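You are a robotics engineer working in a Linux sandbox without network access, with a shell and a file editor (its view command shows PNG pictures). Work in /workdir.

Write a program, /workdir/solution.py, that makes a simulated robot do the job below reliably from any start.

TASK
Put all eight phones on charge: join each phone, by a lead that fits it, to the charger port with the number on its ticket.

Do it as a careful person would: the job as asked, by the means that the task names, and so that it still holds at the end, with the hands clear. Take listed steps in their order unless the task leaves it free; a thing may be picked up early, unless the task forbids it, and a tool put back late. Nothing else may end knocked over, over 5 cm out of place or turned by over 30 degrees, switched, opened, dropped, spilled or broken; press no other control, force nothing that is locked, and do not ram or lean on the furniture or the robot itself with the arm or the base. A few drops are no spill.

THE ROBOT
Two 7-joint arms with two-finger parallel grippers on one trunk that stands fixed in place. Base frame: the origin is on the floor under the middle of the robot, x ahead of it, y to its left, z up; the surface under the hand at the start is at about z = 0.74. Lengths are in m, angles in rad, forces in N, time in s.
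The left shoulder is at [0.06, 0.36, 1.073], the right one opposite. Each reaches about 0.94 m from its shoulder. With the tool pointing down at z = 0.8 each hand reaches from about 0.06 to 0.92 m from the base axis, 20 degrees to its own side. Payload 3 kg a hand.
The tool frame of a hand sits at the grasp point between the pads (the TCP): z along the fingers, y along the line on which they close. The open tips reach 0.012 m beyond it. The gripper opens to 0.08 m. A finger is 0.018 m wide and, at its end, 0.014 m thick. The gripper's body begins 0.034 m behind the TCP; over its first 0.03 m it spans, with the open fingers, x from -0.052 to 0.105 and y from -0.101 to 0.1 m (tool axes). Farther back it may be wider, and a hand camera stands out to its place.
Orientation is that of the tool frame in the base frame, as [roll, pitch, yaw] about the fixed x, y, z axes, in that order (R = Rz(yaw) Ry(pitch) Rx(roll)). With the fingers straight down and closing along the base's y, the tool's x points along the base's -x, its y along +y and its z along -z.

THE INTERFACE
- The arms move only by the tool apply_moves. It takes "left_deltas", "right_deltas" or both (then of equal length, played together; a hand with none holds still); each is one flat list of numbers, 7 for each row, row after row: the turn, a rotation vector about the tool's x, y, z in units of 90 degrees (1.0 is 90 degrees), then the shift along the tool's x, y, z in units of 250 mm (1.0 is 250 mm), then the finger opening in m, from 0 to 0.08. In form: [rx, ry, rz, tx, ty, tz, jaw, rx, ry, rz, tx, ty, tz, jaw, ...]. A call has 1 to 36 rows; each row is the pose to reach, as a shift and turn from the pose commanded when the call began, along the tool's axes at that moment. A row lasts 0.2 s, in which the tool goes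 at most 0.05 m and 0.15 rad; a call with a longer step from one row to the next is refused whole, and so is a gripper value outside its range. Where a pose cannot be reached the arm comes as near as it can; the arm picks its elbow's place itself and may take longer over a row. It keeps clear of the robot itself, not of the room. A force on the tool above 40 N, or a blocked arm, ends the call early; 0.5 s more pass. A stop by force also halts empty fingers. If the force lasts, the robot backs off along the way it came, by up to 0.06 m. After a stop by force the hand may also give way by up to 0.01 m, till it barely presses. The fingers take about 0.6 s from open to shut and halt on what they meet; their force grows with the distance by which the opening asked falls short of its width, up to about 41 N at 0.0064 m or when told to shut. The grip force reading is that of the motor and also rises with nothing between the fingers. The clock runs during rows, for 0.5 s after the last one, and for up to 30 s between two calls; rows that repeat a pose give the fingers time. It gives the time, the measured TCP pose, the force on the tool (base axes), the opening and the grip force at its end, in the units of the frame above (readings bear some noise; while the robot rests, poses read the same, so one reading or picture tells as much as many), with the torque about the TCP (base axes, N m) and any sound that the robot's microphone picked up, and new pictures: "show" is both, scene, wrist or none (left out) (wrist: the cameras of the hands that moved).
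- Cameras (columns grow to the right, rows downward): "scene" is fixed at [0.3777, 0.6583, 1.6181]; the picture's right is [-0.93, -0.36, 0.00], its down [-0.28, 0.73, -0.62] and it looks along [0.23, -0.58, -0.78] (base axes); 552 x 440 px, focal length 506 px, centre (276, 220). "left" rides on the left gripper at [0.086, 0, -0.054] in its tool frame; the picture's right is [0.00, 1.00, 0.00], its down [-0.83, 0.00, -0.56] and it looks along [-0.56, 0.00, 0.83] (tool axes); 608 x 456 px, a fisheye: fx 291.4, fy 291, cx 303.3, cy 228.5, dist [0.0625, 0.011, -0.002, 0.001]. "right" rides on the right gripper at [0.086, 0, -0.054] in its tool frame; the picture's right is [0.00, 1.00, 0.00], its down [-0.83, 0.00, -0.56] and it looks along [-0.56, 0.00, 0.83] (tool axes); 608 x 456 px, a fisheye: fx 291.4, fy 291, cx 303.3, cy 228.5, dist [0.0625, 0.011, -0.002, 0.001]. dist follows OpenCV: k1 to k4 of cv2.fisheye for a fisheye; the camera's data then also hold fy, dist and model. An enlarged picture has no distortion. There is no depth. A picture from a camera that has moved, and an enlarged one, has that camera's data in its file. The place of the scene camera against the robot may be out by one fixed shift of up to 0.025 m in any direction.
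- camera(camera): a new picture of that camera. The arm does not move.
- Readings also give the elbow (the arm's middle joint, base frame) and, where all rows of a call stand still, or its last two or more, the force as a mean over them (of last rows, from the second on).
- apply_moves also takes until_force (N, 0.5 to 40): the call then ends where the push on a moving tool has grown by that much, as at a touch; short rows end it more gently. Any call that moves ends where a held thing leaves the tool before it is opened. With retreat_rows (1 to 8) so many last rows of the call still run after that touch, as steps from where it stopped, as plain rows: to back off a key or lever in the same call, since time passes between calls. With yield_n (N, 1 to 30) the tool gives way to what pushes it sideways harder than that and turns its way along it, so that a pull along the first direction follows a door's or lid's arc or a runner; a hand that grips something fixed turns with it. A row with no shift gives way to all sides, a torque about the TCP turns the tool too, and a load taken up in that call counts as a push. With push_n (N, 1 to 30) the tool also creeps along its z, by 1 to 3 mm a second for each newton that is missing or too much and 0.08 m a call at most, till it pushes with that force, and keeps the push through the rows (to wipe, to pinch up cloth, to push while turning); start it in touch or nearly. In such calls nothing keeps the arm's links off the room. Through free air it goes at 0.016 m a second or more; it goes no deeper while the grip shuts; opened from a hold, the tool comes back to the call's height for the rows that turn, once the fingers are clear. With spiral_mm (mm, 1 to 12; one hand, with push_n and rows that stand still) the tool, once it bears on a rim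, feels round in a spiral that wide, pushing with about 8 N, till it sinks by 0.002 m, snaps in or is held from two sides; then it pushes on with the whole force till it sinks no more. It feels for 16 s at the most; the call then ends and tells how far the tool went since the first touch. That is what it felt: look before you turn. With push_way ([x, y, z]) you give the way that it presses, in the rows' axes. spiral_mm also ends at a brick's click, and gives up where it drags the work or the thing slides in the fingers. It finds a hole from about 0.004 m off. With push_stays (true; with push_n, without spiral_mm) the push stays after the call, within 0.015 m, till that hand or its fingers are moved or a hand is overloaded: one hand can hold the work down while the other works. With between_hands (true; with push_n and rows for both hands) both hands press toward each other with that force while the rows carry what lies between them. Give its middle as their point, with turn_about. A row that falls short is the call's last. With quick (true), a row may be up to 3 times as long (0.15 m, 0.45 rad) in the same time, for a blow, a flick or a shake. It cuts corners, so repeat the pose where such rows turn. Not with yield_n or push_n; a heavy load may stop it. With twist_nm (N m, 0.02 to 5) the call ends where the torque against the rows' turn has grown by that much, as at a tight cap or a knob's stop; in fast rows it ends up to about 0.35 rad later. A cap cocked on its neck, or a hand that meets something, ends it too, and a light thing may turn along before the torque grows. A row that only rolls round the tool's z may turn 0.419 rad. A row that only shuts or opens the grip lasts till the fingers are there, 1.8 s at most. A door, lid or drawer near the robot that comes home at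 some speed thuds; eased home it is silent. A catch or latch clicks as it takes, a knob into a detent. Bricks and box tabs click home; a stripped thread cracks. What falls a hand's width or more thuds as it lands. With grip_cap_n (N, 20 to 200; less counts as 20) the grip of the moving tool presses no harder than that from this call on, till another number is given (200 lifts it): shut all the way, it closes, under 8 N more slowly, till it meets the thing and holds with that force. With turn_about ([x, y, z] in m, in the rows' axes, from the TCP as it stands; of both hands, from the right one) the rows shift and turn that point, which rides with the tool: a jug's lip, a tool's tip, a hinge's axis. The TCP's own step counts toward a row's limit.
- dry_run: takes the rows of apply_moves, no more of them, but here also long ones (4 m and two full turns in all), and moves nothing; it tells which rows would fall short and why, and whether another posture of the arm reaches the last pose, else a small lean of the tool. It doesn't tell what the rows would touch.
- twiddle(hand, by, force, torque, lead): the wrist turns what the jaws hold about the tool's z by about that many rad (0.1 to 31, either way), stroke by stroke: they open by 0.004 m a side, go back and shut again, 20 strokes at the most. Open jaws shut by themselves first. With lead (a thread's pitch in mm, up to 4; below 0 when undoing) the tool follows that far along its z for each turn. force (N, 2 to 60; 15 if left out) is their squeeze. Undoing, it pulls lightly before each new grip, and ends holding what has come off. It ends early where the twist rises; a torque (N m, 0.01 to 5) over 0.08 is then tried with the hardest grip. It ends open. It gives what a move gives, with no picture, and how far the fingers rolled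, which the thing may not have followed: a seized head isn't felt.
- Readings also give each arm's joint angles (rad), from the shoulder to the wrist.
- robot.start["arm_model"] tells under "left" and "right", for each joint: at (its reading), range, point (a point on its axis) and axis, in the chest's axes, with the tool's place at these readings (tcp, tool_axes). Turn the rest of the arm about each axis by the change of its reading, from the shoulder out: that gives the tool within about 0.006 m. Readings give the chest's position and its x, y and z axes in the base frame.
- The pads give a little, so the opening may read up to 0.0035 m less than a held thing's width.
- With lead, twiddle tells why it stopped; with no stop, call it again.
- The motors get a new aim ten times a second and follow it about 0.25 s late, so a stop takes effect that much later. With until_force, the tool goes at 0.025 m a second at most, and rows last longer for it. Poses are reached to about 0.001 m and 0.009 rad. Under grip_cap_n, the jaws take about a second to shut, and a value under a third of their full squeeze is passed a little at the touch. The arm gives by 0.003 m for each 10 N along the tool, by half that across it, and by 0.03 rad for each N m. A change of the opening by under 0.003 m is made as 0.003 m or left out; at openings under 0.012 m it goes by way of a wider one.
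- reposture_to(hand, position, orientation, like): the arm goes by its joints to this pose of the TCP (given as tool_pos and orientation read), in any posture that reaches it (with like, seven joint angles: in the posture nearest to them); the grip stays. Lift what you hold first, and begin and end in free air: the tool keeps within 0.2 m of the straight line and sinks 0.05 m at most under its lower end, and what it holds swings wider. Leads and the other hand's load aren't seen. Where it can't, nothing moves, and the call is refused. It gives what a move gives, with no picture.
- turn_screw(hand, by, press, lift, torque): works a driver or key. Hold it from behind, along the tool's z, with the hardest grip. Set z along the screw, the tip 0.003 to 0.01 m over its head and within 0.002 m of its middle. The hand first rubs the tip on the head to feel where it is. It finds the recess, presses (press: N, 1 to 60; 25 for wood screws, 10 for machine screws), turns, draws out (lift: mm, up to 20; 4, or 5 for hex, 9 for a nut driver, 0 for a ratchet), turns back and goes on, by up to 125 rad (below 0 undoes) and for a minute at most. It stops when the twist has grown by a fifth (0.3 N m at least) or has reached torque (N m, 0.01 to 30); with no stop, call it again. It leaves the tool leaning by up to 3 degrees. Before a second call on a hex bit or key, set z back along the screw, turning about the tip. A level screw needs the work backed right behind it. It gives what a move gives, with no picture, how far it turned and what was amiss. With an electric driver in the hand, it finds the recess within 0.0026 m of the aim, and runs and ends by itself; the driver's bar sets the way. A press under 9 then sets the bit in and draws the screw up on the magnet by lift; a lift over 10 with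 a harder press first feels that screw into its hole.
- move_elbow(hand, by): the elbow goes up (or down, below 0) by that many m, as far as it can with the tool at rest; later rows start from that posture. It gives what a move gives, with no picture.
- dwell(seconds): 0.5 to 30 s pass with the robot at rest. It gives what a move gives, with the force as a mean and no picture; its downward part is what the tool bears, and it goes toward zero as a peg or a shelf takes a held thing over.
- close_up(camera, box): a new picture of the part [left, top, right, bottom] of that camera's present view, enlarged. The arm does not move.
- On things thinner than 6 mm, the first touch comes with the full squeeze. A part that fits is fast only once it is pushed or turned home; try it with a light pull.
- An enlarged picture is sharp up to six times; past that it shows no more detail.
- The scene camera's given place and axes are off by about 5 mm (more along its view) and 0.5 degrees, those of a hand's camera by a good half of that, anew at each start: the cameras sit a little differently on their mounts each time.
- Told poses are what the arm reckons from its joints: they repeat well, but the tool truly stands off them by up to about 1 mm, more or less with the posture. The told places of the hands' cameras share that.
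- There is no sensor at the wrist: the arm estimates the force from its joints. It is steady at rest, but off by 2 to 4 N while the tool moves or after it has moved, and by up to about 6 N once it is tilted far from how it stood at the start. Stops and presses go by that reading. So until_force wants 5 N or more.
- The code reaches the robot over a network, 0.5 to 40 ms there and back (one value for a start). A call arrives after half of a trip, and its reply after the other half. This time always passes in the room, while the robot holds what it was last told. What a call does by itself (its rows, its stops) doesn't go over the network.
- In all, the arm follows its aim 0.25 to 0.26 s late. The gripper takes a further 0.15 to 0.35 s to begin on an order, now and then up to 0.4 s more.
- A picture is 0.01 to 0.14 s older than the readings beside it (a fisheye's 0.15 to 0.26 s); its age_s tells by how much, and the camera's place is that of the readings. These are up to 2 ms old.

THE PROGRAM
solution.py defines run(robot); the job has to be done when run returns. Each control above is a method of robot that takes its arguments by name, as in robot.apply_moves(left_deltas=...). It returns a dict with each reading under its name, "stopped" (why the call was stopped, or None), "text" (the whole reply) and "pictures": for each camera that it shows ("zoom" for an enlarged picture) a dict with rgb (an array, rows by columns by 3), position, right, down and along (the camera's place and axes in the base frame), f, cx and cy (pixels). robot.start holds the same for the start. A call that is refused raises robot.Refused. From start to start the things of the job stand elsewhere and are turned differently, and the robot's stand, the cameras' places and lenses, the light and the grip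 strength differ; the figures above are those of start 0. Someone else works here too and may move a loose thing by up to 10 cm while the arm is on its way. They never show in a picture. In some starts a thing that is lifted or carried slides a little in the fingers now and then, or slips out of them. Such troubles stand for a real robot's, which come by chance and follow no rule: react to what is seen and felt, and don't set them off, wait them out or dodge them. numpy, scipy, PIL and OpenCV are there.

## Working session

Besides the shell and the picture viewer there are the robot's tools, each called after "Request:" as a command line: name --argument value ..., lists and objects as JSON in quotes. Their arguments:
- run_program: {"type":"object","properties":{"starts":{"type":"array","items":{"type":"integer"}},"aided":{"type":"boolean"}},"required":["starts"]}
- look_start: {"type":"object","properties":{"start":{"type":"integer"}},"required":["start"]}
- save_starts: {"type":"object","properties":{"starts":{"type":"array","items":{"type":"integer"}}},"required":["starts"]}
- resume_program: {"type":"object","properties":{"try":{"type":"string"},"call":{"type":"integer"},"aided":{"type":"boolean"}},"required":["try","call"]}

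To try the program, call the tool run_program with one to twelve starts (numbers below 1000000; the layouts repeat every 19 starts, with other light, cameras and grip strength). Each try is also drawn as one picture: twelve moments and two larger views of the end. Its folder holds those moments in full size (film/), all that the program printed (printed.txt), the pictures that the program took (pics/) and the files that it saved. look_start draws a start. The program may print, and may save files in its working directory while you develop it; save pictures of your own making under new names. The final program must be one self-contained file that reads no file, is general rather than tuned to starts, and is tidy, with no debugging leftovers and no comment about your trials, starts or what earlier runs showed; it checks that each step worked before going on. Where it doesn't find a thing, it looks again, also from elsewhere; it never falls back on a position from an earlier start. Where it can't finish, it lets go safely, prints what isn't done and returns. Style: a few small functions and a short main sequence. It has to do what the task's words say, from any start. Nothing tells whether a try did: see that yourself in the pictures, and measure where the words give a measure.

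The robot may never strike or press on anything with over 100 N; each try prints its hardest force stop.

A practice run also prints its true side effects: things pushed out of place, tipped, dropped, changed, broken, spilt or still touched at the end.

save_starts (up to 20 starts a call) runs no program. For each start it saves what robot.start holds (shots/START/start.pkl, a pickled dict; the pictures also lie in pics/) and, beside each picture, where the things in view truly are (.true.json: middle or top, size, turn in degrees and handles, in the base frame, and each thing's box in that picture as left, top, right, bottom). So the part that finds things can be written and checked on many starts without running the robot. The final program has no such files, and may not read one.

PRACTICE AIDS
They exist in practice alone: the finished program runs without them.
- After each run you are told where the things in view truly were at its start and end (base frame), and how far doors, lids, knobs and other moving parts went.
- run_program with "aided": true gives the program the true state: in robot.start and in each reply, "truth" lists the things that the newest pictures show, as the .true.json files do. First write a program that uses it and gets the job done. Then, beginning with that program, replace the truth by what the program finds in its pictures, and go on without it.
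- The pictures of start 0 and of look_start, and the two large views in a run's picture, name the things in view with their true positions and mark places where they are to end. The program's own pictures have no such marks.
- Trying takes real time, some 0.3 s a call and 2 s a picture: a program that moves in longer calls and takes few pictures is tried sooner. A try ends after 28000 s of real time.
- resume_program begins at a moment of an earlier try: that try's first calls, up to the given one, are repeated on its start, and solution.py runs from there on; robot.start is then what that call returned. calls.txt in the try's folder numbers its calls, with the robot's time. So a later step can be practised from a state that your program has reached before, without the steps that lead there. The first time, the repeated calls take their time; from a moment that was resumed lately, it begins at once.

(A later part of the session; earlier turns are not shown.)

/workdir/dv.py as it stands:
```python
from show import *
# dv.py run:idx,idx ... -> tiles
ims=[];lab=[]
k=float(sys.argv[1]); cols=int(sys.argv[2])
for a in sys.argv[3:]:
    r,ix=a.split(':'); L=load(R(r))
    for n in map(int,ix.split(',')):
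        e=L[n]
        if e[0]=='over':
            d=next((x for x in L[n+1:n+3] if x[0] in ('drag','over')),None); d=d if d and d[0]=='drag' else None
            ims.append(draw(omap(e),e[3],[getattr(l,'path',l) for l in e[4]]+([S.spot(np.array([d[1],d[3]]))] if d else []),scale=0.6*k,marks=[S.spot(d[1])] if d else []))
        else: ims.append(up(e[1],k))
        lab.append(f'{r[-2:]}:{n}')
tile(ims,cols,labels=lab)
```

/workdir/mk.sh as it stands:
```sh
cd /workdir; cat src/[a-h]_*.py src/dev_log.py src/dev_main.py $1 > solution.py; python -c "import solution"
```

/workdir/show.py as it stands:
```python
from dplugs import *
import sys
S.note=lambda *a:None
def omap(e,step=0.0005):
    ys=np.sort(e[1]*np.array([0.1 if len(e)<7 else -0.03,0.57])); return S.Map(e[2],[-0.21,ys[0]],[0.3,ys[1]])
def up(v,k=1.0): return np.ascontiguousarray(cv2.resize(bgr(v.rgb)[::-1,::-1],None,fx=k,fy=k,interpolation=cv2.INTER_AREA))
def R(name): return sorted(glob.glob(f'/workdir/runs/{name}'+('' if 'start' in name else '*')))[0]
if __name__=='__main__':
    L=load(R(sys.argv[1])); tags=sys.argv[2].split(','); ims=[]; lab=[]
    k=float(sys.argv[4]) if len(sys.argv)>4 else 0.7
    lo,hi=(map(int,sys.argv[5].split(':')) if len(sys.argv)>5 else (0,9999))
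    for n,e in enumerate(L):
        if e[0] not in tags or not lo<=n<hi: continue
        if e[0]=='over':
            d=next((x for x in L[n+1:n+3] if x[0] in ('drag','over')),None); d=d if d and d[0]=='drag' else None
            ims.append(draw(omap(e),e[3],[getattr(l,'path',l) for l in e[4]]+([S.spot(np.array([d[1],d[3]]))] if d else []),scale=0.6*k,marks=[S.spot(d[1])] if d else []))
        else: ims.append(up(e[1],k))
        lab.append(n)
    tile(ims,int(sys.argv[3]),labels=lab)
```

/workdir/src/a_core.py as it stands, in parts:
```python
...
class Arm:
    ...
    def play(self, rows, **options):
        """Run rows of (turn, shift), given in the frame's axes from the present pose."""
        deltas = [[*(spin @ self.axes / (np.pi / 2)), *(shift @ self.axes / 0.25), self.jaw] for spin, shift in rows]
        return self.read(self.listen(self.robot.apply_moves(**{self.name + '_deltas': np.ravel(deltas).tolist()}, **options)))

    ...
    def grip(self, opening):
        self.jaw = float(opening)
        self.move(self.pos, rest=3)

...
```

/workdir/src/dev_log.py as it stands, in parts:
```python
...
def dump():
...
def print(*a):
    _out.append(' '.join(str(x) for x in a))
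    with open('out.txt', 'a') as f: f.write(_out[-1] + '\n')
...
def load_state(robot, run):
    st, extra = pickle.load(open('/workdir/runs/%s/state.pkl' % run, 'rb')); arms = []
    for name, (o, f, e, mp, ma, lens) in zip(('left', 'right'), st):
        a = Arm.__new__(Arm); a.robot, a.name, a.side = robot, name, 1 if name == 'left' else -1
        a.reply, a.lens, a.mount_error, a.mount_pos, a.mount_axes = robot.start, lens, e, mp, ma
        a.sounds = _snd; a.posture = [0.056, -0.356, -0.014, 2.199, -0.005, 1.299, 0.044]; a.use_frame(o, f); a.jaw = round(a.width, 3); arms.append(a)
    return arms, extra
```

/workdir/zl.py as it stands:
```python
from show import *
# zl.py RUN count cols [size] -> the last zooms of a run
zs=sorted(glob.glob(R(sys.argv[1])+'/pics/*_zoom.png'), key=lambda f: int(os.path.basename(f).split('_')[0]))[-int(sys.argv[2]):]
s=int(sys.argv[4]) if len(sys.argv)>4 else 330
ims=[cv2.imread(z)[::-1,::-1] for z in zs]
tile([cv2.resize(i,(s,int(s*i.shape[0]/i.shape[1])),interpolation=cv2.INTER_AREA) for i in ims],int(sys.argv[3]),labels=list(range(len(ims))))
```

Request:
resume_program --try "068_start45" --call 281 --aided true

```text
start 45: the program crashed; ended at 556 s after 60 calls; force stops 0; side effects: none; picture: runs/079_start45/film.png
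truly, at the start (base frame, m): short white lead middle [0.676, 0.291, 0.743]; white usb a plug middle [0.832, 0.325, 0.744], turned -84.0 degrees; white usb c plug middle [0.768, 0.286, 0.743], turned -85.0 degrees; short white lead middle [0.635, -0.35, 0.742]; white usb a plug middle [0.774, -0.273, 0.744], turned -65.0 degrees; white usb c plug middle [0.728, -0.329, 0.743], turned -69.0 degrees; short black lead middle [0.632, 0.405, 0.743]; black usb a plug middle [0.793, 0.414, 0.744], turned -91.0 degrees; black round plug middle [0.723, 0.384, 0.745], turned -93.0 degrees; short white lead middle [0.567, -0.393, 0.743]; white usb a plug middle [0.722, -0.369, 0.744], turned -81.0 degrees; white usb c plug middle [0.663, -0.403, 0.743], turned -86.0 degrees; short white lead middle [0.566, 0.379, 0.743]; white usb a plug middle [0.721, 0.345, 0.744], turned -104.0 degrees; white usb c plug middle [0.65, 0.331, 0.743], turned -106.0 degrees; short black lead middle [0.554, -0.25, 0.742]
truly, at the end (base frame, m): short white lead middle [0.712, 0.139, 0.853]; white usb a plug middle [0.785, 0.023, 0.877], turned -90.0 degrees; white usb c plug middle [0.66, 0.108, 0.784], turned -141.0 degrees; short white lead middle [0.635, -0.35, 0.742]; white usb a plug middle [0.774, -0.273, 0.744], turned -65.0 degrees; white usb c plug middle [0.728, -0.329, 0.743], turned -69.0 degrees; short black lead middle [0.648, 0.09, 0.806]; black usb a plug middle [0.785, 0.055, 0.876], turned -90.0 degrees; black round plug middle [0.664, 0.018, 0.821], turned -85.0 degrees; short white lead middle [0.567, -0.393, 0.743]; white usb a plug middle [0.722, -0.369, 0.744], turned -81.0 degrees; white usb c plug middle [0.663, -0.403, 0.743], turned -86.0 degrees; short white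 lead middle [0.597, 0.027, 0.81]; white usb a plug middle [0.785, -0.009, 0.876], turned -90.0 degrees; white usb c plug middle [0.515, 0.013, 0.778], turned -54.0 degrees; short black lead middle [0.554, -0.25, 0.742]
Traceback (most recent call last):
  File "solution.py", line 1769, in run
    grip_seated(arm, phones[4], 1); x0 = arm.pos[0]; print(state(robot).tolist())
    ~~~~~~~~~~~^^^^^^^^^^^^^^^^^^^
  File "solution.py", line 1303, in grip_seated
    raise Failed(f'the {kind.name} plug for ticket {phone.number} has come out')
<run_path>.Failed: the C plug for ticket 4 has come out
```

```bash
cd /workdir && cat runs/079_start45/out.txt | cut -c1-250; python zl.py 079 9 5 360
```

```text
at plug [0.4 0.1 0.3]
at plug 0.0108
[-0.0189  0.1314  0.0386] [2.5005 0.8985 1.7   ]
wall 1 1 True 131.47 [2.8 2.7 1. ]
wall 1 -1 True 130.17 [3.1 4.3 0.5]
-0.45/5.3 -0.35/2.0 -0.35/2.1 -0.35/1.9 -0.25/0.5 0.15/-0.0 0.15/0.1 0.05/1.3 [-0.0189  0.1309  0.0386]
wall 0 1 True -18.83 [2.3 3.2 1.1]
  !! 432.7 left [-0.0294  0.1317  0.038 ] None ['heard: pop']
wall 0 -1 False -29.43 [1.3 1.8 0.7]
-5.20/1.2 -4.00/1.3 -4.10/1.4 -3.20/0.9 -2.50/-0.3 -2.50/1.1 -2.50/1.3 -1.80/-0.3 -0.80/-0.6 -0.80/-0.2 -0.30/-1.0 0.00/-1.9 [-0.0241  0.1319  0.0385]
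[[0.556, 0.109, 0.767, -0.093, 0.096]]
at plug [-0.  -0.9  0.1]
at plug 0.0
```

View /workdir/view/t.png

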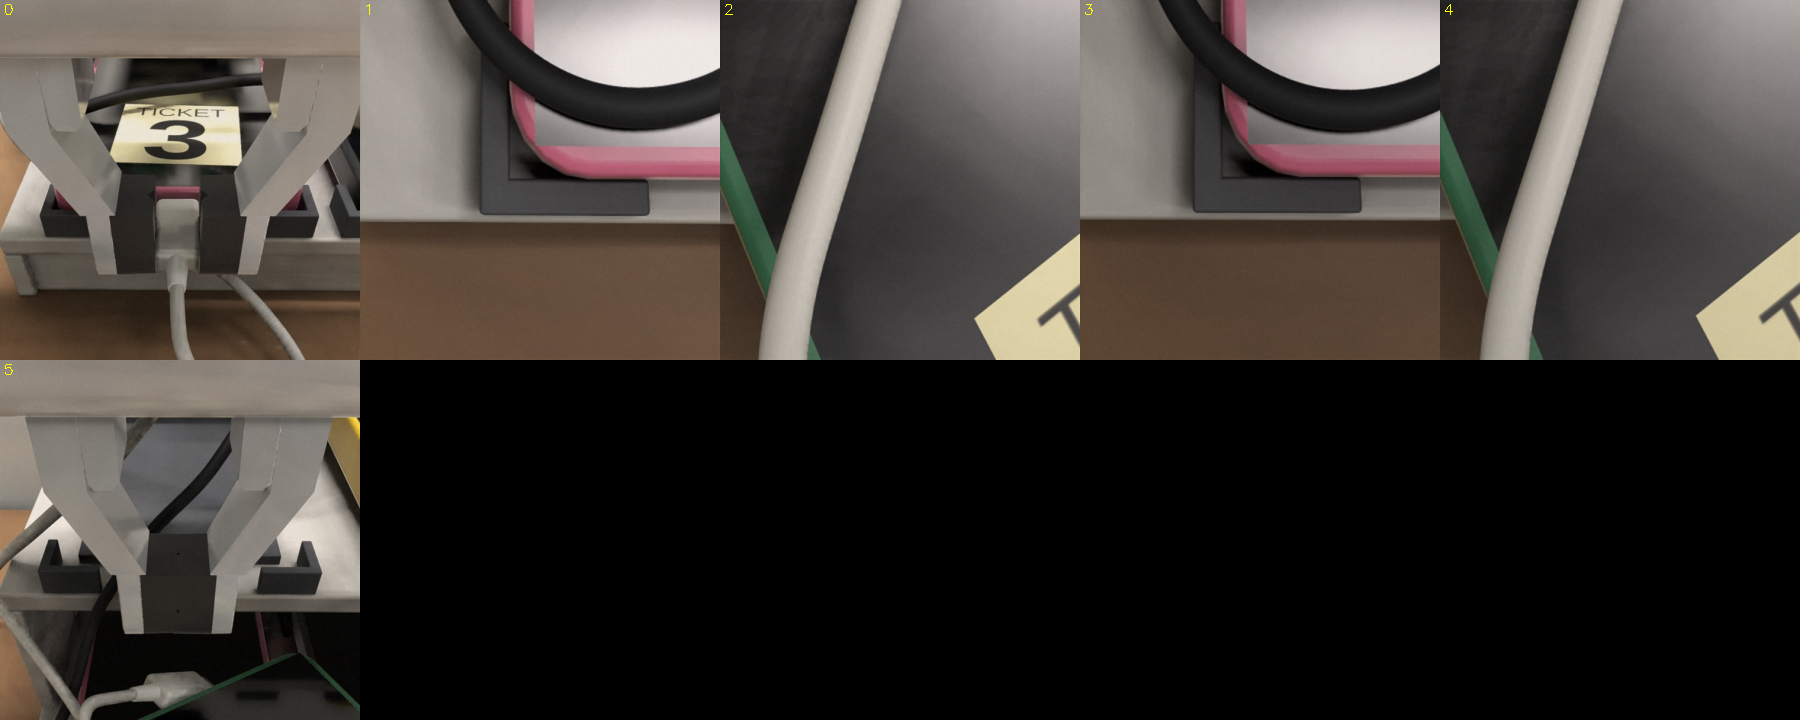

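```bash
cd /workdir
cat > src/x_exp46.py <<'E'

def state(robot):
    r = robot.camera(camera='scene')
    return np.array([[*t['centre'], t['yaw'] / 1e3, t['tilt'] / 1e3] for t in r['truth'] if 'centre' in t and t['centre'][1] > 0.05 and 'usb c' in t['name']])
def run(robot):
    arms, _ = load_state(robot, RUN_); arm = arms[0]; arm.jaw = 0.0; rng = np.random.default_rng(SEED_)
    try:
        w = arm.width; s = state(robot)
        def moved(tag):
            t = state(robot); m = t.shape != s.shape or np.abs(t - s).max() > 0.0021
            if m: print(tag, 'CHANGE', t.tolist())
            return m
        for i in range(25):
            arm.play([(rng.normal(0, 0.003, 3), rng.normal(0, 0.0004, 3))])
            if moved((i, 'move')): break
            stop = False
            for d in STEPS_:
                arm.grip(w + d)
                if moved((i, 'open', d)): stop = True; break
            if stop: break
            arm.grip(0)
            if moved((i, 'close')): break
        print('done', i)
    finally: dump()
RUN_ = '068_start45'
SEED_, STEPS_ = 1, (0.004,)
E
sh mk.sh src/x_exp46.py
```

```text
(no output)
```

Request:
resume_program --try "068_start45" --call 281 --aided true

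```text
start 45: the program ran to its end; ended at 502 s after 151 calls; force stops 0; side effects: cs lead7 a is still touched; picture: runs/080_start45/film.png
truly, at the start (base frame, m): short white lead middle [0.676, 0.291, 0.743]; white usb a plug middle [0.832, 0.325, 0.744], turned -84.0 degrees; white usb c plug middle [0.768, 0.286, 0.743], turned -85.0 degrees; short white lead middle [0.635, -0.35, 0.742]; white usb a plug middle [0.774, -0.273, 0.744], turned -65.0 degrees; white usb c plug middle [0.728, -0.329, 0.743], turned -69.0 degrees; short black lead middle [0.632, 0.405, 0.743]; black usb a plug middle [0.793, 0.414, 0.744], turned -91.0 degrees; black round plug middle [0.723, 0.384, 0.745], turned -93.0 degrees; short white lead middle [0.567, -0.393, 0.743]; white usb a plug middle [0.722, -0.369, 0.744], turned -81.0 degrees; white usb c plug middle [0.663, -0.403, 0.743], turned -86.0 degrees; short white lead middle [0.566, 0.379, 0.743]; white usb a plug middle [0.721, 0.345, 0.744], turned -104.0 degrees; white usb c plug middle [0.65, 0.331, 0.743], turned -106.0 degrees; short black lead middle [0.554, -0.25, 0.742]
truly, at the end (base frame, m): short white lead middle [0.621, 0.095, 0.802]; white usb a plug middle [0.785, 0.023, 0.876], turned -90.0 degrees; white usb c plug middle [0.561, 0.107, 0.769], turned -90.0 degrees; short white lead middle [0.635, -0.35, 0.742]; white usb a plug middle [0.774, -0.273, 0.744], turned -65.0 degrees; white usb c plug middle [0.728, -0.329, 0.743], turned -69.0 degrees; short black lead middle [0.671, 0.1, 0.808]; black usb a plug middle [0.784, 0.054, 0.876], turned -87.0 degrees; black round plug middle [0.663, 0.019, 0.822], turned -91.0 degrees; short white lead middle [0.567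, -0.393, 0.743]; white usb a plug middle [0.722, -0.369, 0.744], turned -81.0 degrees; white usb c plug middle [0.663, -0.403, 0.743], turned -86.0 degrees; short white lead middle [0.685, 0.096, 0.822]; white usb a plug middle [0.785, -0.009, 0.876], turned -90.0 degrees; white usb c plug middle [0.662, 0.106, 0.819], turned -90.0 degrees; short black lead middle [0.554, -0.25, 0.742]
```

```bash
cd /workdir && cat runs/080_start45/out.txt | cut -c1-250; sed -i 's/^SEED_, STEPS_ = .*/SEED_, STEPS_ = 2, (0.004,)/' src/x_exp46.py; sh mk.sh src/x_exp46.py
```

```text
done 24
```

Request:
resume_program --try "068_start45" --call 281 --aided true

```text
start 45: the program ran to its end; ended at 507 s after 151 calls; force stops 0; side effects: cs lead7 a is still touched; picture: runs/081_start45/film.png
truly, at the start (base frame, m): short white lead middle [0.676, 0.291, 0.743]; white usb a plug middle [0.832, 0.325, 0.744], turned -84.0 degrees; white usb c plug middle [0.768, 0.286, 0.743], turned -85.0 degrees; short white lead middle [0.635, -0.35, 0.742]; white usb a plug middle [0.774, -0.273, 0.744], turned -65.0 degrees; white usb c plug middle [0.728, -0.329, 0.743], turned -69.0 degrees; short black lead middle [0.632, 0.405, 0.743]; black usb a plug middle [0.793, 0.414, 0.744], turned -91.0 degrees; black round plug middle [0.723, 0.384, 0.745], turned -93.0 degrees; short white lead middle [0.567, -0.393, 0.743]; white usb a plug middle [0.722, -0.369, 0.744], turned -81.0 degrees; white usb c plug middle [0.663, -0.403, 0.743], turned -86.0 degrees; short white lead middle [0.566, 0.379, 0.743]; white usb a plug middle [0.721, 0.345, 0.744], turned -104.0 degrees; white usb c plug middle [0.65, 0.331, 0.743], turned -106.0 degrees; short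 black lead middle [0.554, -0.25, 0.742]
truly, at the end (base frame, m): short white lead middle [0.621, 0.095, 0.802]; white usb a plug middle [0.785, 0.023, 0.876], turned -90.0 degrees; white usb c plug middle [0.561, 0.107, 0.769], turned -90.0 degrees; short white lead middle [0.635, -0.35, 0.742]; white usb a plug middle [0.774, -0.273, 0.744], turned -65.0 degrees; white usb c plug middle [0.728, -0.329, 0.743], turned -69.0 degrees; short black lead middle [0.671, 0.1, 0.808]; black usb a plug middle [0.785, 0.054, 0.876], turned -87.0 degrees; black round plug middle [0.663, 0.019, 0.822], turned -91.0 degrees; short white lead middle [0.567, -0.393, 0.743]; white usb a plug middle [0.722, -0.369, 0.744], turned -81.0 degrees; white usb c plug middle [0.663, -0.403, 0.743], turned -86.0 degrees; short white lead middle [0.685, 0.096, 0.822]; white usb a plug middle [0.785, -0.009, 0.876], turned -90.0 degrees; white usb c plug middle [0.662, 0.106, 0.819], turned -90.0 degrees; short black lead middle [0.554, -0.25, 0.742]
```

```bash
cd /workdir && cat runs/081_start45/out.txt | cut -c1-250
```

```text
done 24
```

```bash
cd /workdir
python dv.py 0.6 5 068_start46:56,57,58,59,60,61,62,63,64,65 068_start48:58,59,60,66,67 068_start46:158,161,162,163,214
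```

```text
(no output)
```

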